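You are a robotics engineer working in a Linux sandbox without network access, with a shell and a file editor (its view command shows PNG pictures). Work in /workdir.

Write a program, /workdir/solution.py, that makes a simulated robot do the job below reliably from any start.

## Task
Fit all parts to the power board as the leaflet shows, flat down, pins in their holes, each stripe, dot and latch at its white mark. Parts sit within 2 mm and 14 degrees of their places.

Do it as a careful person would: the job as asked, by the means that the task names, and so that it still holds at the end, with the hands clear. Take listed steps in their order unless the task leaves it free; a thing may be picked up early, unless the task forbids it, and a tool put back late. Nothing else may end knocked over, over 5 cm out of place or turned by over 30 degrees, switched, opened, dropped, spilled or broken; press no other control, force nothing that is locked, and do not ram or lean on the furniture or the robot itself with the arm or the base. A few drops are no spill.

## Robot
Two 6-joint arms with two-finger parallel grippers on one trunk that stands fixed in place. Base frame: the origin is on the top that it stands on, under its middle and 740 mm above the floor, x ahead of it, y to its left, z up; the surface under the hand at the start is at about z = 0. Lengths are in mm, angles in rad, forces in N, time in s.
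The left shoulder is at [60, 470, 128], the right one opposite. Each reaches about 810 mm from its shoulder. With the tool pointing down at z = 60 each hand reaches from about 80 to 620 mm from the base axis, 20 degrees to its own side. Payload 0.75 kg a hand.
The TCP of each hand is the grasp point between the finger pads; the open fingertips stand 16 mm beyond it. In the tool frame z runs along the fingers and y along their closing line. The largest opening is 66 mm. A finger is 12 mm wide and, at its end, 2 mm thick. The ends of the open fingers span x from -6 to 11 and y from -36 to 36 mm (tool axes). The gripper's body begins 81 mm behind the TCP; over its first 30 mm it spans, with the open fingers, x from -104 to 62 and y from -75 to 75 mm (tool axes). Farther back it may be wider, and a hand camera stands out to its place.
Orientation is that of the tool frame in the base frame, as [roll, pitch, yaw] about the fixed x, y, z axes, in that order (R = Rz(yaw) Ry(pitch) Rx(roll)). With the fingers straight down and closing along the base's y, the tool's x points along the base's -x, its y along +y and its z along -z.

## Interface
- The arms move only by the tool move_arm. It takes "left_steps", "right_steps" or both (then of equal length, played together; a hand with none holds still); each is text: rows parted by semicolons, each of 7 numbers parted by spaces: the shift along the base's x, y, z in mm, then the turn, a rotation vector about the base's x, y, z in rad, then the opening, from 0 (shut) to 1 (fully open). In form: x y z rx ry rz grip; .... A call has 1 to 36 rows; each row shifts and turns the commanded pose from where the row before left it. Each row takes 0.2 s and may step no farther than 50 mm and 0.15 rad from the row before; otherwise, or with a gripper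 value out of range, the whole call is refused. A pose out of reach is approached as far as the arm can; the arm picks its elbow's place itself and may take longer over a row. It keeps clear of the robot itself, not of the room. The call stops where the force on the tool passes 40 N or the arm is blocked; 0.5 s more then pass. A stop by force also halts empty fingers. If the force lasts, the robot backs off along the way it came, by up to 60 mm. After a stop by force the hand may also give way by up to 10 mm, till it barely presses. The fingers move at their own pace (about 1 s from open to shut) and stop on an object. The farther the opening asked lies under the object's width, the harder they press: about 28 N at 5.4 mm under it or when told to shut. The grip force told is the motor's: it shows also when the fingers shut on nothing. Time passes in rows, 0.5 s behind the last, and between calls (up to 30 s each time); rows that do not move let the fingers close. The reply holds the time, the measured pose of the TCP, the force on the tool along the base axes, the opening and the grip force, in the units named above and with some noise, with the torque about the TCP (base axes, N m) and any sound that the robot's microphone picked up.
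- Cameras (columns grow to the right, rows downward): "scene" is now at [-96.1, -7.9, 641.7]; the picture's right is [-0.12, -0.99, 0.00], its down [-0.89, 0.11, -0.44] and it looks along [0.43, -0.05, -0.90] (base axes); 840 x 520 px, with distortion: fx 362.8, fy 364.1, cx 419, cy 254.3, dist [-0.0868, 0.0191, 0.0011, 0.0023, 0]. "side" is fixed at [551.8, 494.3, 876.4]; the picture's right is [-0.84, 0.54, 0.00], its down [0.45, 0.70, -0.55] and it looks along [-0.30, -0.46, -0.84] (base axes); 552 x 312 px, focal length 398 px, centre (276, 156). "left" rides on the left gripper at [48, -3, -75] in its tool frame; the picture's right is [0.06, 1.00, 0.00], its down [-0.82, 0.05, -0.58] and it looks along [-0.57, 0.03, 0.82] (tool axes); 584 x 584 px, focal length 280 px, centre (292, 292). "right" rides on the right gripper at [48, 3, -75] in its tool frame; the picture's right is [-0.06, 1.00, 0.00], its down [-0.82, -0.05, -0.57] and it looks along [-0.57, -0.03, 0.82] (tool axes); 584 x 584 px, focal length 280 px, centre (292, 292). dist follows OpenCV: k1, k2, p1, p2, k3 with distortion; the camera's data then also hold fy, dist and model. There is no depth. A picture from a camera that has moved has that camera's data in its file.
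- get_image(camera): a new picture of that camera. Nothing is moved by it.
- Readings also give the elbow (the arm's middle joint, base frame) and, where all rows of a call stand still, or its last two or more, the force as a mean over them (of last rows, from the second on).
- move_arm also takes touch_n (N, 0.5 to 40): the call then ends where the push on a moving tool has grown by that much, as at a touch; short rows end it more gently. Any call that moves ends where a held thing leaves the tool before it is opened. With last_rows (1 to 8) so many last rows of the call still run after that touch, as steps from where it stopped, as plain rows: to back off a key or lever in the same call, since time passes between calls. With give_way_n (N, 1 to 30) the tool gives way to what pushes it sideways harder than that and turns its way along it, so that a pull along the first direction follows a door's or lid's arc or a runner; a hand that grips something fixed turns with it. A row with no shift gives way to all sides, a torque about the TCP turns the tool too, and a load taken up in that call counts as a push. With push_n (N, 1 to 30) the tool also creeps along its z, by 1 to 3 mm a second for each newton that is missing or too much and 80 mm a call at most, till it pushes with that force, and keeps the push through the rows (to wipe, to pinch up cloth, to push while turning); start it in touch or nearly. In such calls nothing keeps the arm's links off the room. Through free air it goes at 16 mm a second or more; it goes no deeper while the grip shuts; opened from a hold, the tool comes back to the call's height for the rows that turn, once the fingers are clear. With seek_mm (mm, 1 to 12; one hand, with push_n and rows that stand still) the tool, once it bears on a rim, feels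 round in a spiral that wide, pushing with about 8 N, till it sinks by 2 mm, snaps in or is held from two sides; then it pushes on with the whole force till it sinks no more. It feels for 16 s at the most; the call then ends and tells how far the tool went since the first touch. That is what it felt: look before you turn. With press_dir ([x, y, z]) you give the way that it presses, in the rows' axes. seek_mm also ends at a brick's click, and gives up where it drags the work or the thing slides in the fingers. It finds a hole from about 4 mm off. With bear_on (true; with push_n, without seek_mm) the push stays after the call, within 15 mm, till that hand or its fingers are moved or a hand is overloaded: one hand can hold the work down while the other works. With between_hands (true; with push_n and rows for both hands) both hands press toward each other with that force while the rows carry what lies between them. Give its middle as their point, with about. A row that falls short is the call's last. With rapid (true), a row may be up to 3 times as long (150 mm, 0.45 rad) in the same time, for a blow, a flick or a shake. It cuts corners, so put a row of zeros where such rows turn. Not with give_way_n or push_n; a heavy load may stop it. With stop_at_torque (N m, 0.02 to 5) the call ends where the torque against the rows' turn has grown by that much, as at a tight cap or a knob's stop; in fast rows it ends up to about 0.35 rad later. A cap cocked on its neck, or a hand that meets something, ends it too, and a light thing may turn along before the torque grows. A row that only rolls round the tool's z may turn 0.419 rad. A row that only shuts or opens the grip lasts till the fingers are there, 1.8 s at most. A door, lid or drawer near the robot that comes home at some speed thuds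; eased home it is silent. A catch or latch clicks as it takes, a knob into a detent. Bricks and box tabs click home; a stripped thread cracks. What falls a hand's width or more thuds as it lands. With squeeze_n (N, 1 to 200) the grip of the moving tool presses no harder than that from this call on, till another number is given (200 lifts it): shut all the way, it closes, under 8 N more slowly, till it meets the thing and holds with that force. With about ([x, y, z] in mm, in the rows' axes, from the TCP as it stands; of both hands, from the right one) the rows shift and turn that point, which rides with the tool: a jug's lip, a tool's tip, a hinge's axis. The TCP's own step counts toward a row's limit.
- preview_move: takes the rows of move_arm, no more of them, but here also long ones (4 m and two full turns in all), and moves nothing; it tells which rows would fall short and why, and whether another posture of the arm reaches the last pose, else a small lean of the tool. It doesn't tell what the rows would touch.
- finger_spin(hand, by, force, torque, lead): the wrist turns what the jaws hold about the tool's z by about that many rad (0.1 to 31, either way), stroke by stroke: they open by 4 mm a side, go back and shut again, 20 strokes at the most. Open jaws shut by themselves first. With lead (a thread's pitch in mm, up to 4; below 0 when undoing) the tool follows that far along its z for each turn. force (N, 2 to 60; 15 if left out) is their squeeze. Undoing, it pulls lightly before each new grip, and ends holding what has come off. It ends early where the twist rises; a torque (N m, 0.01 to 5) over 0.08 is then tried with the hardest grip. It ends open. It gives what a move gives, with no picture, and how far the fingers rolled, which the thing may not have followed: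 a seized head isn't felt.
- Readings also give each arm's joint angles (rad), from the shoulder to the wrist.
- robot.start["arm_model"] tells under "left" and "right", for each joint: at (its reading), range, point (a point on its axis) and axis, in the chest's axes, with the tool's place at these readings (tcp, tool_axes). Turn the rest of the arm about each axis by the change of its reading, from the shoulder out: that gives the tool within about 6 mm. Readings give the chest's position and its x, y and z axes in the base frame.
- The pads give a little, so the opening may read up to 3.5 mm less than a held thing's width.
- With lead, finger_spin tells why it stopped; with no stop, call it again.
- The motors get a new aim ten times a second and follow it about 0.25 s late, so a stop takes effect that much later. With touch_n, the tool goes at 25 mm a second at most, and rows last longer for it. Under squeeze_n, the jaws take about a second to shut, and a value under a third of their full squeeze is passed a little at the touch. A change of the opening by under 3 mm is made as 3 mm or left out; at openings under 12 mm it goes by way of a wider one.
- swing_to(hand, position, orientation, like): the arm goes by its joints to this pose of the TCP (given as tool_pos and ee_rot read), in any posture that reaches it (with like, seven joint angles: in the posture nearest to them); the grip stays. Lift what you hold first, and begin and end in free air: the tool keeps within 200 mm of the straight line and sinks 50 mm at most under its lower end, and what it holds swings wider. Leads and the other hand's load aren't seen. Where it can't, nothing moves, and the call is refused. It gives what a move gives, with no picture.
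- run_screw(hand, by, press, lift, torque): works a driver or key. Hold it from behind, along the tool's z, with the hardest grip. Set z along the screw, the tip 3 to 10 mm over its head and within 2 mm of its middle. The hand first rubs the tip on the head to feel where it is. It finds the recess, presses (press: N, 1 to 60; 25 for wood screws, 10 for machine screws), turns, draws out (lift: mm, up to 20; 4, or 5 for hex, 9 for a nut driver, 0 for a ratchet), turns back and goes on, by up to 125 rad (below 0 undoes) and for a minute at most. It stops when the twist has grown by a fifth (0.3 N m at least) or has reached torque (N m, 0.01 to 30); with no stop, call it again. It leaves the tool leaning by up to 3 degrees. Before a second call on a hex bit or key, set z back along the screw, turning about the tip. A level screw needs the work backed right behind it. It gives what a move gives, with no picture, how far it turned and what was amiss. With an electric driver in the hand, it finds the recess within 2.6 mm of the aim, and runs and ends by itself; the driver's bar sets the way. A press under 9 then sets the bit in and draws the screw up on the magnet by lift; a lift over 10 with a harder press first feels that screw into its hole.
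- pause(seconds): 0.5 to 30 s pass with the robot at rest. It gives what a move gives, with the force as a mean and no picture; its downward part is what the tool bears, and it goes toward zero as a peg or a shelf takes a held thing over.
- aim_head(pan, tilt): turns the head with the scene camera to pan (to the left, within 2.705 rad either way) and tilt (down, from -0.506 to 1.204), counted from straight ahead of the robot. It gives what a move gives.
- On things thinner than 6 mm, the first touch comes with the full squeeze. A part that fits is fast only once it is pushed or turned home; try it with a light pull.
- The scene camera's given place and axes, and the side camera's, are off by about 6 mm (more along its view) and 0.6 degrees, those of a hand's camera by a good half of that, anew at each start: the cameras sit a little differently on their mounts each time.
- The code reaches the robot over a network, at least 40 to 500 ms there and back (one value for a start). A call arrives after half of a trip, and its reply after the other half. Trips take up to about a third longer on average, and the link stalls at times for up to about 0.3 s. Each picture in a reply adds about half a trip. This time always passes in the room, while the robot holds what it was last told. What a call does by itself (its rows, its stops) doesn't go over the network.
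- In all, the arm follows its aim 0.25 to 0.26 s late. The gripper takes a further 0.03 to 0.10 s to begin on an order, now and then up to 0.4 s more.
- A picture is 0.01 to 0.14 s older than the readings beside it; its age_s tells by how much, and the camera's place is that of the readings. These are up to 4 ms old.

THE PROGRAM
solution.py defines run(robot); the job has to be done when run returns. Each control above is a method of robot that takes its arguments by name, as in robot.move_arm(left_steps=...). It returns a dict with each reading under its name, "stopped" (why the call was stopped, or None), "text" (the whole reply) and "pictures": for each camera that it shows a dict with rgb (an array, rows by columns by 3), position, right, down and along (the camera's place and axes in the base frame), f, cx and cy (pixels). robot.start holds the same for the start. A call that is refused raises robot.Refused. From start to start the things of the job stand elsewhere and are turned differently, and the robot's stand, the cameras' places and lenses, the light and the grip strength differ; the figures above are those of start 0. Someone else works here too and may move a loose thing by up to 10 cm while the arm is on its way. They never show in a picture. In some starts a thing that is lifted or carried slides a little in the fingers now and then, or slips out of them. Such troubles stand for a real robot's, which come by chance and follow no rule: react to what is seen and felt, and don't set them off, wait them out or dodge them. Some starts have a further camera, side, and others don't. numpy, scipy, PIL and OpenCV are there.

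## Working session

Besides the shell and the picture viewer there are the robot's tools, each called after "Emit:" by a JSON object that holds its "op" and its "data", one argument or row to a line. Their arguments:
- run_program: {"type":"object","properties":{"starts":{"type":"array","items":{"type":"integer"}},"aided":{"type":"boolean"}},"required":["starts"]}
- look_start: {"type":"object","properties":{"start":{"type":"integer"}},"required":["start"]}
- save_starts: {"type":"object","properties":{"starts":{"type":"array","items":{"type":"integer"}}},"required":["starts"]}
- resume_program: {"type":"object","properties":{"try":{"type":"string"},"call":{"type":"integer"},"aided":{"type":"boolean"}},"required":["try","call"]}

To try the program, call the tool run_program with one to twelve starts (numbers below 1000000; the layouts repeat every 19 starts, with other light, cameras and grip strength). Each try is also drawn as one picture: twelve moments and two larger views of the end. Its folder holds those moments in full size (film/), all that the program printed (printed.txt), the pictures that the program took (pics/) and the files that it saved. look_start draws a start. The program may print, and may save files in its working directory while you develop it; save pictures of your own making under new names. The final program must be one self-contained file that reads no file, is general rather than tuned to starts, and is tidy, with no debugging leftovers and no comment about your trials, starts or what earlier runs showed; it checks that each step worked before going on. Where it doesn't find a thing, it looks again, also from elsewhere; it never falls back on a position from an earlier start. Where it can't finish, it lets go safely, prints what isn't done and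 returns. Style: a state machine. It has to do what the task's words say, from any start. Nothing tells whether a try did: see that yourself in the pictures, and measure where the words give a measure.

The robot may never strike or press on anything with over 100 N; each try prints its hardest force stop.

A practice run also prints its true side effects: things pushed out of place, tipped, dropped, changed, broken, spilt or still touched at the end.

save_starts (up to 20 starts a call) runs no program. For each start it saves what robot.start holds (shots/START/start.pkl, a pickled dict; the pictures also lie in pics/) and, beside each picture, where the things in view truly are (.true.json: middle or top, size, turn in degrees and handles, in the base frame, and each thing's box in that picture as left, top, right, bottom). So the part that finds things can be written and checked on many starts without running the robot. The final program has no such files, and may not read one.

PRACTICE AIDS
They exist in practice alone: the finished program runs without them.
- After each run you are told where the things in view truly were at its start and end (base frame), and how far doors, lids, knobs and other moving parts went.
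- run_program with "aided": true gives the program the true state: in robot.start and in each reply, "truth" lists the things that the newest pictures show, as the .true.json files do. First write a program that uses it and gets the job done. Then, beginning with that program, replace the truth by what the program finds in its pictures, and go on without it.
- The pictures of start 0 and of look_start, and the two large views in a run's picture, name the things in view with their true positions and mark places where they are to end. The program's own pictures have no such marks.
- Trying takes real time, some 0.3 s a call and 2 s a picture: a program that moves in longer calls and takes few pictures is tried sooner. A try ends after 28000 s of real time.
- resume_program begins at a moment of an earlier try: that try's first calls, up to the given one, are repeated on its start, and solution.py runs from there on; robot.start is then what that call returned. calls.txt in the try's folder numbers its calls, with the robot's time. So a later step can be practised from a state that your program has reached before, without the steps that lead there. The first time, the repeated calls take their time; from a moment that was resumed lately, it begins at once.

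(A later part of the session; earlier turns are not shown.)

View /workdir/tmp/a.png

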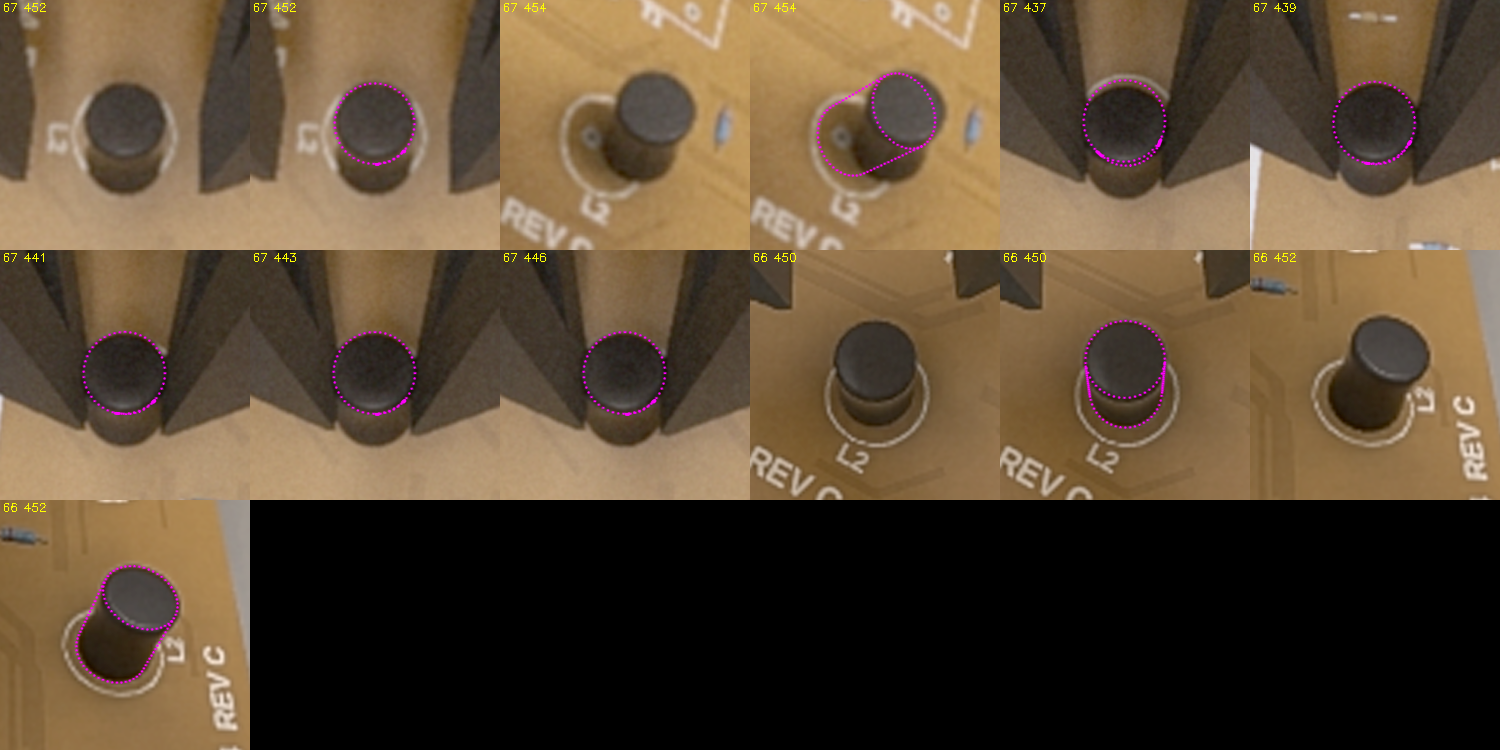

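```bash
cd /workdir; cat src/70_job.py
```

```text
# ---------------------------------------------------------------- the job

# Doubts of a part's pose (mm, rad): one that rests, in the base's axes, and one that is held, in the tool's.
RESTING = (1.5, 1.5, 0.2, 0.01, 0.01, 0.05)
SEATED = (0.8, 0.8, 0.15, 0.005, 0.005, 0.02)
GRIPPED = (0.4, 1.0, 0.4, 0.02, 0.04, 0.02)
SLIPPED = (3.0, 1.0, 3.0, 0.05, 0.3, 0.05)
SLIPS = [(0, 0, 0), (0, 0, -0.2), (0, 0, 0.2), (-3, 0, 0), (3, 0, 0), (0, 3, 0), (0, 6, 0)]  # tool x, z; turn about y
# How far off the aim a part's pins are set down in each trial (mm): along the line of sight, across it and round.
TRIALS = [(0, 0, 0), (0, 0, 0), (1.5, 0, 0), (-1.5, 0, 0), (0, 1.5, 0.6), (0, -1.5, -0.6)]
BLIND_TRIALS = [(0, 0, 0), (0, 0, 0), (0, 0, 1.3), (0, 0, -1.3), (1.5, 0, 0.6), (-1.5, 0, -0.6)]  # with no mark to go by
SURVEY_SPOTS = [(120, 60), (130, 230), (120, 360), (-20, 370), (-160, 330), (-200, 200), (-190, 60)]


class Job:
    """The state machine. Each state is a method that does one step, checks it and gives the next state."""
    PATIENCE = 10  # setbacks over one place
    TIME_LIMIT = 5400  # s, after which no further part is taken up

    def __init__(self, robot):
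        self.robot, self.rng, self.print = robot, np.random.default_rng(0), Print()
        self.arms = [Arm(robot, name) for name in SIDES]
        self.room = self.arm = self.place = self.part = self.step = self.views = None
        self.hold = self.origin = None  # of a part that is held: its pose in the tool frame, and where it was taken
        self.glimpse = None  # how it looked when its pose in the fingers was last fixed
        self.misses = 0  # how often its pins did not drop in with this grip
        self.dropped = False  # whether it has left the fingers unasked
        self.shaken = False  # whether things may have moved since the last survey
        self.setbacks = collections.Counter()
        self.shunned = collections.defaultdict(list)  # for each kind, where a close look did not find it
        self.reviews = 0

    def run(self):
        state = self.prepare
        while state:
            note(state=state, job=self) #D
            try:
                state = state()
            except (Setback, self.robot.Refused) as setback:
                note('SETBACK', state.__name__, setback) #D
                self.setbacks[self.place] += 1
                state = self.recover if self.setbacks[self.place] < 2 * self.PATIENCE else self.finish

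    # ------------------------------------------------------------ looking

    def use(self, arm):
        """Makes this arm the one at work, and parks the other."""
        if self.arm not in (None, arm):
            self.arm.travel(self.room.blocks(), Arm.PARK)
        self.arm = arm

    def look_at(self, target, ranges, cost):
        """A view of the target from a posture that is free, easy and cheap by this cost of joints and eye."""
        arm, blocks = self.arm, self.room.blocks()
        wary = blocks + [slab(pose(), (2000, 2000), 35)]
        arm.grip = FULL_OPENING
        for count, stretch in ((700, 1.0), (4000, 1.2), (8000, 1.6)):
            q, eyes = arm.viewpoints(target, (ranges[0], stretch * ranges[1]), count)
            costs = arm.strain(q) + cost(np.nan_to_num(q), unit(eyes - target))
            for _ in range(5):
                k, _ = cheapest(costs, lambda some: np.where(arm.clearance(wary, q[some]) < AMPLE, np.inf, 0))
                if k is None:
                    break
                path = arm.route(blocks, q[k])
                if path is not None:
                    arm.move(path)
                    return arm.look()
                costs[k] = np.inf
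        raise Setback('no view')

    def look_down_at(self, target):
        return self.look_at(target, (250, 280), lambda q, up: 0.15 * abs(q - self.arm.q).max(1) + 8 * (1 - up[:, 2]))

    def look_round(self, part, count, views=()):
        """Close views of the part, each from another side and past the other parts."""
        views, target = list(views), part.middle

        def cost(q, up):
            alike = sum((up @ unit(view.pose[:3, 3] - target)).clip(0) ** 6 for view in views)
            return (0.2 * abs(q - self.arm.q).max(1) + 2.5 * alike + 8 * (0.75 - up[:, 2]).clip(0)
                    + 2 * self.room.hidden(part, up))

        while len(views) < count:
            views.append(self.look_at(target, (130, 160), cost))
        return views

    def sweep(self, arm):
        """Views from above of this arm's half of the work area."""
        self.use(arm)
        return [self.look_down_at(carry(self.room.station, (x, y * arm.side, 10))) for x, y in SURVEY_SPOTS]

    def seek_board(self, view):
        """The camera's pose over the board, which may be well off its guess, or None."""
        board, told = self.room.board, view.pose
        _, found, scale = self.print.search(view, board, 60, np.radians(np.arange(-9, 10, 3)), (0.88, 0.94, 1, 1.06, 1.13))
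        found[:3, 3] = told[:3, 3] + (found[:3, 3] - told[:3, 3]) / scale
        view.pose = board @ inv(found) @ told
        points, _ = self.print.register(view, board, (20, 0.1))
        camera, view.pose = inv(board) @ view.pose, told
        return camera if len(points) > 25 else None

    def track_board(self, view, near, reaches):
        """Corrects the board's pose by its print round this point; tells whether the print was seen."""
        for reach in reaches:
            board, count = self.print.track(view, self.room.board, near, reach)
            note(' board', count, gap(board @ inv(self.room.board) @ pose(p=near), pose(p=near))[[0, 1, 5]] * [1, 1, 57]) #D
            if count >= 3 + reach // 4:
                self.room.shift_board(board)
                return True
        return False

    def loose(self, kind):
        return [part for part in self.room.parts if part.shape.kind == kind and not part.place]

    def open_places(self):
        return [place for place in PLACES if all(part.place != place for part in self.room.parts)]

    def discover(self, chart, kind, count, *barred):
        known = [part.block for part in self.room.parts] + self.room.fixtures() + self.shunned[kind] + list(barred)
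        found = chart.find(shapes()[kind], count, known, self.rng)
        note('found', kind, [(p.shape.kind[:7], round(p.quality, 1), p.middle.round()) for p in found]) #D
        self.room.parts += found

    # ------------------------------------------------------------ states: getting to know the place

    def prepare(self):
        """Parks the arms, and finds the board and the station with the head's camera."""
        for arm in self.arms:
            arm.swing(Arm.PARK)
        self.arm = None
        for pan, tilt in ((0, 1.1), (0.3, 1.0), (-0.3, 1.0), (0, 0.85)):
            self.robot.aim_head(pan=pan, tilt=tilt)
            view = View(self.robot.get_image(camera='scene')['pictures']['scene'])
            score, board, _ = self.print.search(view, pose(p=(310, 0, BOARD_Z)), 180, np.radians(np.arange(0, 360, 4)))
            if score > 0.6:
                view.gain = balance([view], board)
                station, share = find_station([view], 2.0, np.radians(np.arange(-20, 21)))
                if share > 0.6:
                    self.room = Room(station, board)
                    return self.calibrate
        raise Setback('the board is not to be seen')

    def calibrate(self):
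        """Learns where the hands truly are from their views of the board, and surveys the parts."""
        sightings, views = [], {}
        for arm in self.arms:
            self.use(arm)
            mine = []

            def cost(q, up):
                apart = lengths((q[:, None] - [view.q for view in mine + [arm]]) * [2, 1, 1, 1, 1, 0.6]).min(1)
                return 0.5 * abs(q - arm.q).max(1) - apart.clip(0, 1.2) * bool(mine) + 3 * (0.75 - up[:, 2]).clip(0)

            for _ in range(14):
                target = carry(self.room.board, self.rng.uniform(-1, 1, 3) * (50, 30, 0))
                view = self.look_at(target, (230, 270) if len(mine) < 2 else (170, 240), cost)
                camera = self.seek_board(view)
                if camera is not None:
                    mine.append(view)
                    sightings.append((arm, view.q, camera))
                    self.room.board, misses = calibrate(self.arms, sightings, self.room.board)
                    if (misses[-len(mine):] < 3 + 2 * self.setbacks[None]).sum() >= 8:
                        break
            else:
                raise Setback('the arm could not be measured')
            note('calibrated', arm.name, misses.round(1)) #D
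            arm.gain = balance(mine, self.room.board)
            views[arm] = mine + self.sweep(arm)
        for arm, view in ((arm, view) for arm in views for view in views[arm]):
            view.tool, view.gain = arm.tool_at(view.q), arm.gain
            view.pose = view.tool @ arm.mount
        self.views = sum(views.values(), [])
        self.print.learn(self.views, self.room.board)
        self.room.bench = self.room.station = self.station_in(self.views)
        return self.survey

    def station_in(self, views):
        return find_station(views, 1.0, yaw_of(self.room.station) + np.radians(np.arange(-6, 6.1, 0.25)))[0]

    def survey(self):
        """Finds the foams' slits in the views, and the parts that are not yet known."""
        views, self.views, self.shaken = self.views, None, False
        self.room.slits = [slit for side in SLITS for slit in find_slits(views, self.room.station, side)]
        chart = Chart(self.room, views)
        barred = [] if self.place else [Block(self.room.board, (*BOARD_HALF + 14, 60)), slab(pose(), (50, 900), 100, (-25, 0))]
        for kind in KINDS:
            lacking = sum(place.kind == kind for place in self.open_places()) - len(self.loose(kind))
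            if lacking > 0:
                self.discover(chart, kind, lacking, *barred)
        return self.choose

    def resurvey(self):
        """Looks over the whole work area again, for the mat, the board and the parts may have moved."""
        self.shaken = False
        self.views = [view for arm in sorted(self.arms, key=lambda arm: arm is not self.arm) for view in self.sweep(arm)]
        before = self.room.station #D
        self.room.shift_station(self.station_in(self.views))
        note('station moved', gap(self.room.station, before)[[0, 1, 5]] * [1, 1, 57]) #D
        middle = self.room.board[:3, 3]
        view = self.look_down_at(middle)
        self.views.append(view)
        if not self.track_board(view, middle, [12]):
            before = self.room.board
            self.room.shift_board(self.print.search(view, before, 120, np.radians(np.arange(-45, 46, 3)))[1])
            if not self.track_board(view, middle, [12]):
                self.room.shift_board(before)
        self.track_board(view, middle, [3])
        return self.survey

    # ------------------------------------------------------------ states: one part

    def choose(self):
        """Takes the next place of the leaflet, and the nearest part for it."""
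        places = [place for place in self.open_places() if self.setbacks[place] < self.PATIENCE]
        if self.arm.reply['time_s'] > self.TIME_LIMIT:
            return self.finish
        if not places:
            return self.review
        self.place = places[0]
        if self.shaken:
            return self.resurvey
        kind, seat = self.place.kind, (self.room.board @ self.place.pose)[:3, 3]
        doubtful = [part for part in self.room.parts if not part.named and {kind, part.shape.kind} <= set(ALIKE)]

        def dislike(part):
            off_board = self.room.floor_at(part.middle) < BOARD_Z
            return norm(part.middle - seat) - 300 * part.named + 150 * part.troubles * off_board

        self.part = min(self.loose(kind) or doubtful, key=dislike, default=None)
        return self.examine if self.part else self.search

    def shun(self):
        """Keeps in mind that the part is not to be had at this spot."""
        self.shunned[self.part.shape.kind].append(Block(pose(p=self.part.middle), (8, 8, 40)))
        return self.search

    def search(self):
        """Looks for a part that is not where it was: round that spot first, then everywhere."""
        kind = self.place.kind
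        if self.part:
            spot = self.part.middle
            self.room.parts.remove(self.part)
            self.part, before = None, len(self.loose(kind))
            views = [self.look_down_at(spot * (1, 1, 0) + shift) for shift in 60 * rz(np.arange(3) * 2.1)[:, :, 0]]
            self.discover(Chart(self.room, views), kind, 1)
            if len(self.loose(kind)) > before:
                return self.choose
        else:
            self.shunned[kind].clear()
        self.setbacks[self.place] += 1
        self.room.parts = [part for part in self.room.parts
                           if part.named or part.quality > 1.6 + 0.4 * self.setbacks[self.place]]
        return self.resurvey

    def examine(self):
        """Finds from close by how the part lies."""
        part, shape = self.part, self.part.shape
        step = plan(self.room, self.arms, part, self.place, self.rng)
        self.use(step.arm if step.cost < np.inf else self.arms[int(part.middle[1] < 0)])
        views = self.look_round(part, 3)
        if (norm(part.middle - carry(self.room.board @ self.place.pose, shape.middle)) < 18
                and self.seated(part, self.place, views)):
            part.place, part.named = self.place, True
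            return self.choose
        floor = self.room.floor_round(part.middle)
        seen = identify(views, shape, part.middle, 12, floor, self.rng, [part.pose], rivals=not part.named)
        note('examined', seen.shape.kind, 'q %.1f tilt %.0f' % (seen.quality, np.degrees(np.arccos(seen.pose[2, 2]))), #D
             seen.middle, 'moved', seen.middle - part.middle, '%.0f' % np.degrees(turned_by(shape, seen.pose, part.pose)), fit=(seen.shape.kind, seen.pose, 3)) #D
        agrees = norm(seen.middle - part.middle) < 2 and turned_by(shape, seen.pose, part.pose, spin=False) < 0.1
        if seen.quality < max(0.7, seen.shape.poor - agrees):
            self.setbacks[self.place] += 1
            return self.shun
        upright, part.spun = seen.pose[2, 2] > 0.8, True
        if seen.shape.blank and upright:
            slit = min(self.room.slits, key=lambda slit: slit.distance(seen.pose[:3, 3]))
            part.spun = slit.distance(seen.pose[:3, 3]) < 1.5
            seen.pose = pose(turn_onto(EZ, seen.pose[:3, 2]) @ slit.pose[:3, :3], seen.pose[:3, 3])
        part.shape, part.pose, part.quality, part.named, part.read = seen.shape, seen.pose, seen.quality, True, upright
        self.room.cloth = cloth_round(part, views)
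        note(' cloth', len(self.room.cloth)) if len(self.room.cloth) else 0 #D
        return self.grasp if part.shape.kind == self.place.kind else self.choose

    def grasp(self):
< truncated lines 287-344 >
...      for _ in range(120):
            clings = clings or arm.force[2] < -9.5
            if clings:
                self.shaken = True
                arm.rest(15)
            note(' draw %.1f' % (arm.tool[2, 3] - start), arm.force, arm.opening) #D
            if not self.holding():
                raise Setback('it slipped out')
            if arm.tool[2, 3] - start > (8 if clings else 4.5) and arm.force[2] > -7.5:
                arm.feel()
                return self.lift
            step = (0.4 * (12 * EZ + arm.force)).clip((-1, -1, -5), (1, 1, 5)) if clings else 3 * EZ
            arm.play([np.r_[step, 0, 0, 0]])
        arm.set_grip(arm.opening + PICK_ROOM)
        self.hold = None
        raise Setback('it is stuck')

    def lift(self):
        """Lifts the part, and sees how it sits in the fingers."""
        self.arm.line(moved(self.arm.tool, (self.origin[2, 3] + HOVER - self.part.pose[2, 3]) * EZ))
        self.see_spin(self.arm.look())
        return self.carry

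    def holding(self):
        """Whether the part is still between the fingers; if so, the room is told where it is."""
        if self.hold is not None and self.arm.opening < 5:
            self.hold, self.dropped = None, True
        if self.hold is None:
            self.arm.load = np.zeros((0, 3))
        else:
            self.arm.load, self.part.pose = carry(self.hold, self.part.shape.hull), self.arm.tool @ self.hold
        return self.hold is not None

    def see_hold(self, view):
        """Corrects by a view how the part sits in the fingers; gives how it seems to sit now."""
        if not self.holding():
            raise Setback('it slipped out')
        shape, tool, guess = self.part.shape, self.arm.tool, self.part.pose
        fit = follow([view], shape, guess, GRIPPED, tool[:3, :3], held=True)
        note(' hold q %.1f' % fit.quality, np.kron(np.eye(2), tool[:3, :3].T) @ gap(fit.pose @ pose(p=shape.middle), guess @ pose(p=shape.middle)) * [1, 1, 1, 57, 57, 57], 'open %.1f' % self.arm.opening, fit=(shape.kind, fit.pose, 1)) #D
        if self.glimpse and self.glimpse.matches(view):
            return inv(tool) @ fit.pose
        guesses = [tool @ small((x, 0, z, 0, angle, 0)) @ self.hold for x, z, angle in SLIPS]
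        other = max((follow([view], shape, T, SLIPPED, tool[:3, :3], held=True) for T in guesses),
                    key=lambda fit: fit.score)
        least = min(shape.poor - 0.4, 1.3) - 1.3 * self.misses
        slipped = other.quality > max(fit.quality + (0.5 if self.glimpse else 0.3), least)
        note('  slip? q %.1f' % other.quality, np.kron(np.eye(2), tool[:3, :3].T) @ gap(other.pose @ pose(p=shape.middle), guess @ pose(p=shape.middle)) * [1, 1, 1, 57, 57, 57], 'TAKEN' * int(slipped)) #D
        fit = other if slipped else fit
        if not self.glimpse or lengths(carry(fit.pose, shape.hull) - carry(guess, shape.hull)).mean() > 1.2:
            self.hold = inv(tool) @ fit.pose
            self.holding()
        self.glimpse = Glimpse(view, carry(fit.pose, shape.hull))
        return inv(tool) @ fit.pose

    def see_spin(self, view):
        """As see_hold, and turns a round part about its axis if its stripe or its pins plainly tell so."""
        shape, T = self.part.shape, self.arm.tool @ self.see_hold(view)
        if shape.sleeve or shape.round and self.misses:
            patch = Patch(view, shape, carry(T, shape.middle), 4, held=True)
            scores = patch.stripe_scores(T) if shape.sleeve else patch.pin_scores(T)
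            best = np.argmax(scores + 1.2 * np.cos(SPINS))
            note(' spin %.0f %.1f %.1f' % (np.degrees(wrap(SPINS[best])), scores[best], scores[0])) #D
            if scores[best] > max(3.5, scores[0] + 1.5 + 0.7 * shape.blank):
                note(' respun') #D
                self.hold = self.hold @ pose(rz(SPINS[best]))
                self.holding()

    def carry(self):
        """Decides where the held part goes, and brings it over there."""
        arm, part = self.arm, self.part
        if self.misses >= 2:
            part.read, part.spun = False, part.spun and self.step.final
        self.step = Planner(self.room, self.arms, part, self.place, arm).first_step()
        note('carry', 'cost %.1f' % self.step.cost, 'final' if self.step.final else 'rest %.0f' % self.step.end[2, 2], self.step.end[:3, 3]) #D
        if self.step.cost == np.inf:
            self.room.failures.append(self.origin @ inv(self.hold))
            self.step.end = self.origin
        self.hover(self.step.end)
        if self.step.cost == np.inf:
            return self.set_down
        if self.step.final:
            return self.insert
        return self.stand if self.step.end[2, 2] > 0.9 and not part.shape.stands else self.set_down

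    def hover(self, end):
        self.arm.travel(self.room.blocks(self.part), self.arm.joints_for(moved(end @ inv(self.hold), HOVER * EZ)))

    def let_go(self, room):
        """Takes the push off the part, opens the fingers by this much and draws them clear."""
        arm, rise = self.arm, min((self.arm.force[2] - 3) / 2.2, 5)
        if rise > 0.5:
            arm.play([np.r_[0, 0, rise, 0, 0, 0]])
        if not self.holding():
            raise Setback('it slipped out')
        before = arm.tool
        arm.set_grip(width_in(self.part.shape, inv(self.hold)) + room)
        self.hold = None
        self.holding()
        arm.feel()
        note(' opened %.1f' % rise, gap(arm.tool, before)[:3], arm.force, arm.edge) #D
        for height in (12, HOVER):
            arm.line(moved(before, height * way_out(before)))
            note(' lifted', gap(arm.tool, moved(before, height * way_out(before))) * [1, 1, 1, 57, 57, 57]) #D

    def way_to(self, end, view):
        """The tool's pose at which the held part would be at end, and the part's way there."""
        hold = self.see_hold(view)
        note(' miss', gap(self.arm.tool @ hold, end) * [1, 1, 1, 57, 57, 57], self.arm.reply[self.arm.name + '_wrist_force']) #D
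        return end @ inv(hold), gap(end, self.arm.tool @ hold)[:3]

    def set_down(self):
        """Rests the part on a floor, so that it can be taken another way."""
        arm, end = self.arm, self.step.end
        arm.line(moved(self.way_to(end, arm.look())[0], 14 * EZ))
        drop = gap(self.way_to(end, arm.look())[0], arm.tool)[2] - 0.7
        arm.lower(moved(arm.tool, drop * EZ))
        note(' down', gap(arm.tool @ self.hold, end) * [1, 1, 1, 57, 57, 57], arm.reply[arm.name + '_wrist_force']) #D
        self.let_go(PICK_ROOM)
        self.setbacks[self.place] += 0.5
        return self.choose

    def touch_down(self, way):
        """Presses lightly till the part's pins bear or are in; gives the way that is then left."""
        for _ in range(3):
            self.arm.press(2)
            left = way()
            if -left[2] < PIN_LENGTH + 0.6:
                break
        return left

    def feed(self, aim):
        """Sets the part's pins on their holes, slides them over these till they drop in, and pushes it home.

        Later trials begin a little off the aim."""
        arm, shape = self.arm, self.part.shape
        sunk = 1.2 if shape.round else 1.8  # no higher than this over its place, the part has its pins in
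        for trial, (along, across, twist) in enumerate(BLIND_TRIALS if shape.blank else TRIALS):
            turn = pose(rz(twist * shape.round / norm(PINS[shape.kind][0])))
            arm.line(moved(aim(turn)[0], 17 * EZ))
            sight = unit(self.part.middle - carry(arm.tool, arm.mount[:3, 3]))
            aside = rz(math.atan2(sight[1], sight[0])) @ (along, across, 0)
            for height in (8, 2):
                arm.nudge(aim(turn)[1] + height * EZ + aside)
            way, lag = self.touch_down(lambda: aim(turn)[1]), np.zeros(3)
            if -way[2] > sunk:
                on_pins = -way[2] > (1.8 if shape.round and trial else 3)
                deeper = on_pins * sight * np.clip(0.7 * (way[2] + PIN_LENGTH - 0.3) / sight[2], -2.5, 2.5)
                self.hold = inv(arm.tool) @ moved(arm.tool @ self.hold, deeper)
                shift, start = way - deeper + 2.2 * unit((way - deeper) * (1, 1, 0)), arm.tool
                arm.press(1.5, shift)
                way, lag = aim(turn)[1], shift - gap(arm.tool, start)[:3]
            if -way[2] < sunk:
                note('in after', along, across, lag) #D
                return arm.play([np.r_[-0.15 * lag[:2], 0, 0, 0, 0]] * 4, push_n=7, press_dir=[0, 0, -1])
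            note('trial failed') #D
            arm.feel()
            arm.line(moved(arm.tool, 30 * EZ))
        self.shaken |= not self.step.final
        raise Setback('the pins did not drop in')

    def stand(self):
        """Stands the part in a slit of the foam, so that it can be taken from above."""
        self.feed(lambda turn: self.way_to(self.step.end @ turn, self.arm.look()))
        self.let_go(PICK_ROOM)
        self.setbacks[self.place] += 0.5
        return self.choose

    def insert(self):
        """Puts the part into its holes, by the print round them."""
        on_board, looks = inv(self.room.board) @ self.step.end, itertools.count()

        def aim(turn):
            view, first = self.arm.look(), not next(looks)
            if not self.track_board(view, carry(self.room.board, on_board[:3, 3]), (3, 12)[:1 + first]) and first:
                self.shaken = True
                raise Setback('the print is not to be seen')
            return self.way_to(self.room.board @ on_board @ turn, view)

        self.feed(aim)
        self.let_go(BOARD_ROOM)
        return self.check

    def seated(self, part, place, views):
        """Whether the views show the part flat down at this place, the right way round."""
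        shape, seat = part.shape, self.room.board @ place.pose
        if shape.two_way and seat[:3, 0] @ part.pose[:3, 0] < 0:
            seat = seat @ pose(rz(np.pi))
        others = [carry(other.pose, other.shape.hull) for other in self.room.parts if other.place and other is not part]
        views = [view.without(others, carry(seat, shape.hull)) for view in views]
        best = locate(views, shape, carry(seat, shape.middle), 3, BOARD_Z, self.rng, [seat])
        tight = follow(views, shape, seat, SEATED, floor=BOARD_Z)
        reversed_ = best.pose[2, 2] > 0.9 and not shape.blank and turned_by(shape, best.pose, seat) > 0.6
        apart = lengths(carry(best.pose, shape.hull)[:, None] - carry(seat, shape.hull)).min(1).mean()
        fit = tight if tight.quality > best.quality - np.interp(apart, (2.5, 5), (0.25, 1.0)) and not reversed_ else best
        miss = gap(fit.pose @ pose(p=shape.middle), seat @ pose(p=shape.middle))
        note('CHECK', place.label, 'q %.1f tight %.1f' % (best.quality, tight.quality), miss * [1, 1, 1, 57, 57, 57], gap(best.pose @ pose(p=shape.middle), seat @ pose(p=shape.middle)) * [1, 1, 1, 57, 57, 57], fit=(shape.kind, fit.pose, len(views))) #D
        if fit.quality < shape.poor - 0.7:
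            return False
        part.pose = fit.pose
        return not reversed_ and max(norm(miss[:2]), miss[2]) < 1.8 and turned_by(shape, fit.pose, seat, False) < 0.22

    def check(self):
        """Makes sure that the part sits as it should."""
        if not self.seated(self.part, self.place, self.look_round(self.part, 2, [self.arm.look()])):
            raise Setback('it does not sit right')
        self.part.place = self.place
        return self.choose

    # ------------------------------------------------------------ states: setbacks and the end

    def recover(self):
        """Gets the hand clear, and takes the work up again."""
        if self.room is None or not self.room.parts and self.place is None:
            return self.prepare
        arm = self.arm
        if arm.reply['stopped']:
            self.shaken = True
            self.room.failures.append(arm.tool)
        arm.rest(0.5)
        arm.feel()
        if arm.clearance(self.room.blocks(*[self.part] * self.holding()), arm.q) < AMPLE:
            arm.line(moved(arm.tool, HOVER * way_out(arm.tool)))
        if self.part:
            self.part.troubles += 1
        if self.holding():
            if self.step:
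                self.misses, self.glimpse = self.misses + 1, None
                self.room.failures.append(self.step.end @ inv(self.hold))
            self.see_spin(arm.look())
            return self.carry
        if self.part in self.room.parts and not self.part.named:
            return self.shun
        dropped, self.dropped = self.dropped, False
        return self.search if dropped else self.choose

    def review(self):
        """Looks at all fitted parts once more, and gives the places that are still open another turn."""
        self.reviews += 1
        if self.reviews > 3:
            return self.finish
        views = []
        for part in sorted((part for part in self.room.parts if part.place), key=lambda part: part.middle[1]):
            plain = [view for view in views if norm(view.pose[:3, 3] - part.middle) < 190
                     and self.room.hidden(part, unit(view.pose[:3, 3] - part.middle)[None])[0] < 0.2]
            mine = self.look_round(part, 2, views_of(plain, part.middle, part.shape.radius, 3))
            views += [view for view in mine if view not in views]
            if not self.seated(part, part.place, mine):
                part.place = None
        for place in self.open_places():
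            self.setbacks[place] = min(self.setbacks[place], self.PATIENCE / 2)
        return self.choose if self.open_places() else self.finish

    def finish(self):
        """Puts back what is still held, parks the arm and tells what isn't done."""
        if self.arm and self.holding():
            with contextlib.suppress(Setback, self.robot.Refused):
                self.hover(self.origin)
            with contextlib.suppress(Setback, self.robot.Refused):
                self.arm.play([np.r_[-8 * EZ, 0, 0, 0]] * 36, touch_n=6)
            with contextlib.suppress(Setback, self.robot.Refused):
                self.let_go(PICK_ROOM)
        if self.arm:
            with contextlib.suppress(Setback, self.robot.Refused):
                self.arm.travel(self.room.blocks(), Arm.PARK)
        undone = [place.label for place in (self.open_places() if self.room else PLACES)]
        print('Not fitted: ' + ', '.join(undone) if undone else 'All parts are fitted.')


def squared(shape, hold):
    """How a part that lay so between the open fingers sits once they have shut on it."""
    closing = hold[1, :3]
    if shape.round and abs(closing[2]) < 0.7:
        normal = unit(closing * (1, 1, 0))
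    else:
        normal = np.sign(closing) * (abs(closing) == abs(closing).max())
    R = turn_onto(hold[:3, :3] @ normal, EY) @ hold[:3, :3]
    across = (shape.hull - shape.middle) @ R[1]
    middle = carry(hold, shape.middle) * (1, 0, 1) - EY * (across.max() + across.min()) / 2
    return pose(R, middle - R @ shape.middle)


def run(robot):
    Job(robot).run()
```

```bash
cd /workdir; cat src/40_vision.py
```

```text
# ---------------------------------------------------------------- finding a part's pose

FINGER_X, FINGER_TIP = 2.5, 16.0
EDGE_WORTH = 5.0  # of a millimetre of edge, against a square millimetre of colour
SPINS = np.radians(np.arange(0, 360, 3))


def finger(sign, opening, length=72.0):
    """The wedge of a finger in the tool frame."""
    rings = []
    for back in (0.0, length):
        half, inner, outer = 5.5 + 0.33 * back, opening / 2 + 0.07 * back, opening / 2 + 2 + 0.28 * back
        rings.append(np.array([(x, sign * y, FINGER_TIP - back) for x, y in
                               corners_of(FINGER_X - half, inner, FINGER_X + half, outer)]))
    return Solid(*rings, ['black'] * 4, ('black', 'black'))


def finger_mask(view, margin):
    """The pixels that the view's own hand may cover."""
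    mask = np.zeros(view.rgb.shape[:2], bool)
    if view.tool is not None:
        for sign in (-1, 1):
            wedge = finger(sign, view.opening)
            root = wedge.high * [0.9, 1, 1] + [0, 0, -10]
            for corners in ((wedge.low, wedge.high), (wedge.high, root)):
                mask |= view.outline(carry(view.tool, np.vstack(corners)), margin)
        mask[int(0.93 * len(mask)) - margin:] = True
    return mask


def head_on(facing):
    """A face's weight; at a flat angle it mirrors its surroundings and tells little."""
    return facing * (2 * facing).clip(0, 1)


class Patch:
    """The piece of a view round a part, and the odds of each of the part's colours in it."""

    def __init__(self, view, shape, centre, slack, floor=-10.0, held=False):
        self.view, self.shape, self.eye, self.floor = view, shape, view.pose[:3, 3], floor
        self.scale = view.f / ((centre - self.eye) @ view.pose[:3, 2])
        middle, inner = view.project(centre), (shape.radius + slack) * self.scale
        half = int(inner + 12 * self.scale)
        self.corner = np.round(middle).astype(int) - half
        pixels = (self.corner + np.mgrid[:2 * half + 1, :2 * half + 1][::-1].transpose(1, 2, 0)).astype(np.float32)
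        rgb = cv2.remap(view.rgb, pixels, None, cv2.INTER_NEAREST, borderMode=cv2.BORDER_REPLICATE) * view.gain
        covered = cv2.remap(np.uint8(finger_mask(view, 3) | view.masked), pixels, None, cv2.INTER_NEAREST) > 0
        self.valid = (view.holds(pixels) & (~covered | held)).astype(np.float32)
        self.fingers = Blocker([finger(s, view.opening + 0.5) for s in (-1, 1)]) if held else None
        self.image = cv2.GaussianBlur(np.sqrt(rgb + 10).astype(np.float32), (0, 0), 0.6)
        rgb = cv2.GaussianBlur(rgb.astype(np.float32), (0, 0), 0.5)
        around = rgb[(np.linalg.norm(pixels - middle, axis=2) > inner) & (self.valid > 0)]
        other = (0.5 * tone_shares(around) + 0.3 * tone_shares(around[:, None] * [[0.8], [0.62], [0.45]])
                 + 0.2 * backdrop() + 4e-6)
        bins = tone_bins(rgb)
        self.odds = np.array([np.log((likelihood(colour)[bins] + 2e-6) / other[bins]).clip(-3, 3)
                              for colour in shape.colours], np.float32)
        self.any = self.odds.max(0) * self.valid
        self.odds = (0.7 * self.odds + 0.3 * self.any) * self.valid

    def pixels(self, points):
        return self.view.project(points) - self.corner

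    def read(self, image, pixels):
        return cv2.remap(image, np.atleast_3d(pixels).astype(np.float32), None, cv2.INTER_LINEAR)

    def clear(self, points):
        """Which points are in the picture and not behind the fingers that hold the part."""
        clear = self.read(self.valid, self.pixels(points)[None])[0] > 0.99
        if self.fingers:
            local, eye = carry(inv(self.view.tool), points), carry(inv(self.view.tool), self.eye)
            clear &= np.isinf(self.fingers.entries(local + 0.01 * (eye - local), eye - local))
        return clear

    def strokes(self):
        """How near each pixel is to an edge, for eight directions of the edge."""
        dx, dy = (cv2.Sobel(self.image, -1, k, 1 - k, ksize=1) for k in (1, 0))
        angles = np.arange(8) * np.pi / 8
        maps = np.array([np.linalg.norm(math.cos(a) * dy - math.sin(a) * dx, axis=2) for a in angles])
        maps = (maps - 0.7 * np.roll(maps, 4, 0)).clip(0, 1)
        kernel = np.ones((3, 3), np.uint8)
        return np.array([cv2.GaussianBlur(cv2.dilate(m, kernel), (0, 0), 0.5 * self.scale) - 0.3
                         for m in maps]) * self.valid

    def rough_scores(self, turns, middles):
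        """How well the part's colours and edges fit, for many poses at once."""
        shape, camera = self.shape, self.view.pose
        toward = np.einsum('nji,nj->ni', turns, self.eye - middles)
        toward /= np.linalg.norm(toward, axis=1, keepdims=True)
        free, edges, along, share = (s[np.argmax(toward @ shape.DIRECTIONS.T, axis=1)] for s in shape.sketches)
        R = (camera[:3, :3].T @ turns).astype(np.float32)
        origin = ((middles - turns @ shape.middle - self.eye) @ camera[:3, :3])[:, :, None].astype(np.float32)

        def cells(local):
            return (np.clip(local[:, k] / local[:, 2] * self.view.f + float(self.view.centre[k] - self.corner[k] + 0.5),
                            0, len(self.valid) - 1).astype(np.int32) for k in (0, 1))

        x, y = cells(R @ shape.dots[shape.few].T.astype(np.float32) + origin)
        shown = free * head_on(toward @ shape.normals[shape.few].T) * (shape.areas.sum() / len(shape.few))
        colours = (self.odds[shape.paint[shape.few], y, x] * shown).sum(1)
        local, along = R @ edges + origin, R @ along
        x, y = cells(local)
        along = along[:, :2] * local[:, 2:] - local[:, :2] * along[:, 2:]
        way = (np.arctan2(along[:, 1], along[:, 0]) * (8 / np.pi) + 16.5).astype(np.int32) % 8
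        return colours + EDGE_WORTH * share * self.strokes[way, y, x].sum(1)

    def features(self, T, reach):
        """The edges and pins that show at the pose T, and how strong such a line is across each."""
        points, along, weight, is_pin = self.shape.lines(carry(inv(T), self.eye))
        points = carry(T, points)
        pixels = self.pixels(points)
        along = self.pixels(points + along @ T[:3, :3].T) - pixels
        length = np.linalg.norm(along, axis=1) + 1e-6
        across = along[:, ::-1] * [1, -1] / length[:, None]
        weight = weight * np.maximum(length / self.scale, 0.5 * is_pin) * self.clear(points)
        weight[is_pin & (points[:, 2] < self.floor + 0.5)] = 0
        beside = max(2, round(2.4 * self.scale))
        steps = 0.5 * np.arange(-reach - beside, reach + beside + 1)
        profile = self.read(self.image, pixels[:, None] + steps[:, None] * across[:, None])
        count = 2 * reach + 1

        def shifted(by):
            return profile[:, beside + by:beside + by + count]

        edge = np.linalg.norm(shifted(2) - shifted(-2), axis=2)
        ridge = np.sqrt(((shifted(0) - shifted(beside)) * (shifted(0) - shifted(-beside))).sum(2).clip(0))
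        return points, across, weight, is_pin, np.where(is_pin[:, None], ridge, edge)

    def score(self, T):
        """How well colours, edges and pins fit at the pose T, and the area (mm2) that shows."""
        shape = self.shape
        dots = carry(T, shape.dots)
        shown = head_on(shape.seen(shape.dots, shape.normals, carry(inv(T), self.eye)))
        shown *= shape.areas * self.clear(dots)
        pixels = self.pixels(dots)[None]
        odds = np.array([self.read(odds, pixels)[0] for odds in self.odds])[shape.paint, np.arange(len(dots))]
        _, _, weight, is_pin, strength = self.features(T, 1)
        lines = np.minimum(strength.max(1) / np.where(is_pin, 1.2, 1.0), 1) - 0.4
        return shown @ odds + EDGE_WORTH * weight @ (lines * np.where(is_pin, 1.5, 1)), shown.sum()

    def stripe_scores(self, T):
        """How well a capacitor's stripe fits for each of the SPINS about its axis, by colour and a bright rim."""
        shape, (radius, _, height) = self.shape, self.shape.high
        spots = [(-0.84 * radius, 0, height - 0.5)] + [(0.15 - radius, 0, share * height) for share in (0.3, 0.55, 0.8)]
        dots, normals = ((np.array(rows) @ rz(-SPINS)).reshape(-1, 3) for rows in (spots, [EZ, -EX, -EX, -EX]))
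        weights = (shape.seen(dots, normals, carry(inv(T), self.eye)) - 0.6).clip(0) * self.clear(carry(T, dots))
        pixels = self.pixels(carry(T, dots)).reshape(len(SPINS), -1, 2)
        body, stripe = (self.read(self.odds[list(shape.colours).index(colour)], pixels) for colour in shape.sleeve)
        votes, rim = 0.4 * (stripe - body).clip(-2, 2), self.read(self.image, pixels)[:, 0].mean(1)
        votes[:, 0] += ((rim - np.median(rim)) / 0.6 - 1).clip(-2, 2)
        votes = (weights.reshape(votes.shape) * votes).sum(1)
        return 0.3 * (2.3 - abs(wrap(SPINS - SPINS[:, None])) / 0.37).clip(0, 1) @ votes

    def pin_scores(self, T):
        """How well a round part's two pins fit for each of the SPINS about its axis."""
        shape, eye, depths = self.shape, carry(inv(T), self.eye), np.arange(-0.5, -5.6, -0.5)
        local = (rz(SPINS) @ np.r_[PINS[shape.kind][0], 0])[:, None] + depths[:, None] * EZ
        points, flat = carry(T, local), local.reshape(-1, 3)
        shown = np.isinf(shape.blocker.entries(flat, eye - flat)) & self.clear(points.reshape(-1, 3))
        weights = shown.reshape(len(SPINS), -1) * (points[..., 2] > self.floor + 0.5) * np.sign(depths + PIN_LENGTH)
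        pixels = self.pixels(points)
        along = (pixels[:, -1] - pixels[:, 0]).mean(0) / np.ptp(depths)
        across = unit(along[::-1] * (1, -1) + 1e-6) * self.scale
        scores = []
        for shift in (-0.4, -0.2, 0, 0.2, 0.4):
            left, middle, right = (self.read(self.image, pixels + (shift + side) * across) for side in (-1.1, 0, 1.1))
            ridge = np.sqrt(((middle - left) * (middle - right)).sum(2).clip(0))
            one = (weights * (np.tanh(ridge / 1.5) - 0.3)).sum(1)
            scores.append(one + np.roll(one, len(SPINS) // 2) - 2 * shift ** 2)
        apart = lengths((pixels - np.roll(pixels, len(SPINS) // 2, 0))[:, 0] @ np.c_[across, 0.2 * along]) / self.scale ** 2
        return np.max(scores, axis=0) * (1 - 0.45 * np.exp(-(apart / 0.8) ** 2)) * norm(along) / self.scale


def snap(patches, T, doubt=(5, 5, 5, 0.5, 0.5, 0.5), axes=np.eye(3), reaches=(2.0, 1.2, 0.8, 0.6)):
    """Pulls the pose T onto the edges and pins in the patches; the doubt is along and about these axes."""
    shape, x = patches[0].shape, np.zeros(6)
    start, back = T @ pose(p=shape.middle), pose(p=-shape.middle)
    spread = np.kron(np.eye(2), T[:3, :3].T @ axes) * doubt
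    stiff = inv(spread @ spread.T + np.diag([0, 0, 0, 0, 0, 0.02 * shape.round]))
    for reach in reaches:
        A, b, w = [], [], []
        for patch in patches:
            steps = max(3, round(2 * reach * patch.scale))
            points, across, weight, _, strength = patch.features(T, steps)
            offsets = np.arange(-steps, steps + 1)
            peaks = (strength[:, 1:-1] >= strength[:, :-2]) & (strength[:, 1:-1] > strength[:, 2:])
            merit = peaks * np.sqrt(strength[:, 1:-1]) * np.exp(-0.7 * (offsets[1:-1] / steps) ** 2)
            best, rows = merit.argmax(1) + 1, np.arange(len(points))
            before, top, after = (strength[rows, best + k] for k in (-1, 0, 1))
            found = offsets[best] + 0.5 * (before - after) / np.minimum(before - 2 * top + after, -1e-6)
            here, pixels = start @ small(x), patch.pixels(points)
            shifts = [np.broadcast_to(axis, points.shape) for axis in here[:3, :3].T]
            shifts += [np.cross(axis, points - here[:3, 3]) for axis in here[:3, :3].T]
            A.append(np.array([((patch.pixels(points + 1e-3 * s) - pixels) * across).sum(1) for s in shifts]).T
                     * 1e3 / patch.scale)
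            b.append(0.5 * found.clip(-steps, steps) / patch.scale)
            w.append(weight * peaks.any(1) * np.minimum(top, 1.5) ** 2)
        A, b, w = np.vstack(A), np.concatenate(b), np.concatenate(w)
        step = np.zeros(6)
        for width in (1.0, 0.6, 0.35, 0.25):
            trust = w / (1 + ((A @ step - b) / (width * reach)) ** 2) ** 2
            step = np.linalg.solve(A.T * trust @ A + stiff, A.T * trust @ b - stiff @ x)
        x += step
        T = start @ small(x) @ back
    return T


@dataclass
class Fit:
    pose: np.ndarray
    score: float
    quality: float  # the score for each mm2 that shows


def judge(patches, T):
    shape, floor = patches[0].shape, patches[0].floor
    score, area = np.sum([patch.score(T) for patch in patches], axis=0)
    score -= 0.3 * area * max(0, floor + shape.size.min() / 2 - 3 - carry(T, shape.middle)[2])
    return Fit(T, score, score / max(area, 30))


def follow(views, shape, T, doubt, axes=np.eye(3), floor=-10.0, held=False):
    """The fit of a part that is still close to the pose T."""
    patches = [Patch(view, shape, carry(T, shape.middle), 4, floor, held) for view in views]
    return judge(patches, snap(patches, T, doubt, axes))


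class Glimpse:
    """How a held part looked in one view of the hand's camera."""

    def __init__(self, view, corners):
        self.mask = (cv2.dilate(np.uint8(view.outline(corners)), np.ones((7, 1), np.uint8)) > 0) & ~finger_mask(view, 2)
        self.edges = self.level_edges(view)[self.mask]

    @staticmethod
    def level_edges(view):
        image = cv2.GaussianBlur(np.sqrt(view.rgb.astype(np.float32) + 10), (0, 0), 0.8)
        return lengths(cv2.Sobel(image, -1, 0, 1, ksize=1)).clip(0, 1)

    def matches(self, view):
        """Whether a later view shows the part unmoved in the fingers."""
        if len(self.edges) < 50:
            return False
        edges = self.level_edges(view)
        likeness = [np.corrcoef(self.edges, np.roll(edges, rows, 0)[self.mask])[0, 1] for rows in range(-12, 13)]
        return max(likeness) > 0.35 and abs(np.argmax(likeness) - 12) < 2


def climb(patches, turns, middles, rounds, rng, tries=16):
    """Lets each of these poses wander to where the colours fit better."""
    rows = np.arange(len(turns))
    for shift, angle in rounds:
        spins = rng.normal(0, angle, (len(rows), tries, 3))
        shifts = rng.normal(0, shift, (len(rows), tries, 3))
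        spins[:, :tries // 4 + 1], shifts[:, -tries // 4:], shifts[:, 0] = 0, 0, 0
        new_turns = Rotation.from_rotvec(spins.reshape(-1, 3)).as_matrix() @ np.repeat(turns, tries, 0)
        new_middles = (middles[:, None] + shifts).reshape(-1, 3)
        scores = sum(p.rough_scores(new_turns, new_middles) for p in patches)
        best = rows * tries + scores.reshape(-1, tries).argmax(1)
        turns, middles, scores = new_turns[best], new_middles[best], scores[best]
    order = np.argsort(-scores)
    return turns[order], middles[order]


def turned_by(shape, A, B, spin=True):
    """The angle between two poses of a part, leaving out what makes no difference to it."""
    if shape.round and not spin:
        return math.acos(np.clip(A[:3, 2] @ B[:3, 2], -1, 1))
    return min(norm(turn_vector(A[:3, :3].T @ B[:3, :3] @ rz(a))) for a in (0, np.pi)[:1 + shape.two_way])


def middle_in(patches, centre, slack):
    """The point near centre round which the part's colours gather in all patches."""
    steps = np.arange(-slack, slack + 0.1, 1.5)
    points = centre + np.transpose(grid(steps, steps, np.arange(-6, 6.1, 1.5)))
    votes = sum(p.read(cv2.GaussianBlur(p.any.clip(-1), (0, 0), 0.35 * p.shape.radius * p.scale),
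                       p.pixels(points).reshape(len(steps), -1, 2)) for p in patches)
    return points[votes.argmax()]


def distinct(shape, turns, middles, keep):
    """The first of these poses that differ, as many as keep."""
    poses = []
    for R, middle in zip(turns, middles):
        T = pose(R, middle - R @ shape.middle)
        if len(poses) < keep and all(turned_by(shape, T, other) > 0.35 or
                                     norm(middle - carry(other, shape.middle)) > 3.5 for other in poses):
            poses.append(T)
    return np.array(poses)


@functools.cache
def trial_turns(count):
    """Turns at random, and many with a face about level, as things come to rest."""
    rng = np.random.default_rng(0)
    level = Rotation.from_euler('z', rng.uniform(0, 7, (count, 1))) * Rotation.create_group('O')[np.arange(count) % 24]
    return np.r_[level.as_matrix(), Rotation.random(count, rng).as_matrix()]


def locate(views, shape, centre, slack, floor, rng, guesses=(), held=False):
    """The pose of a part that lies within slack of centre, turned in any way."""
    centre = middle_in([Patch(view, shape, centre, slack, held=held) for view in views], centre, slack)
    patches = [Patch(view, shape, centre, 4, floor, held) for view in views]
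    size = max(1.0, shape.radius / 15)

    def split(poses):
        return poses[:, :3, :3], poses[:, :3, :3] @ shape.middle + poses[:, :3, 3]

    turns = trial_turns(int(800 * size ** 3))
    middles = centre + rng.normal(0, 4 * size - 3.3, (len(turns), 3))
    order = np.argsort(-sum(p.rough_scores(turns, middles) for p in patches))[:int(70 * size ** 2)]
    found = climb(patches, turns[order], middles[order], [(1.5 * size, 0.15), (1.5, 0.12), (1, 0.1)], rng)
    starts, fits = distinct(shape, *found, 14), []
    guessed = [judge(patches, snap(patches, T)) for T in guesses]
    for _ in range(4):
        found = climb(patches, *split(starts), [(1.2 * size, 0.12), (size, 0.08), (0.7, 0.06), (0.4, 0.04)], rng)
        news = [judge(patches, snap(patches, T)) for T in distinct(shape, *found, 4)]
        better = not fits or max(fit.score for fit in news) > 1.01 * fits[0].score
        fits, guessed = sorted(fits + news + guessed, key=lambda fit: -fit.score), []
        if not better:
            break
        starts = np.array([fits[0].pose @ alike for alike in shape.look_alikes] * 2)
    fits += [judge(patches, fits[0].pose @ alike) for alike in shape.look_alikes]
    best = judge(patches, snap(patches, max(fits, key=lambda fit: fit.score).pose))
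    if shape.round:
        scores = sum(p.pin_scores(best.pose) + (p.stripe_scores(best.pose) if shape.sleeve else 0) for p in patches)
        best.pose = snap(patches, best.pose @ pose(rz(SPINS[np.argmax(scores + 0.5 * np.cos(SPINS))])))
    return best
```

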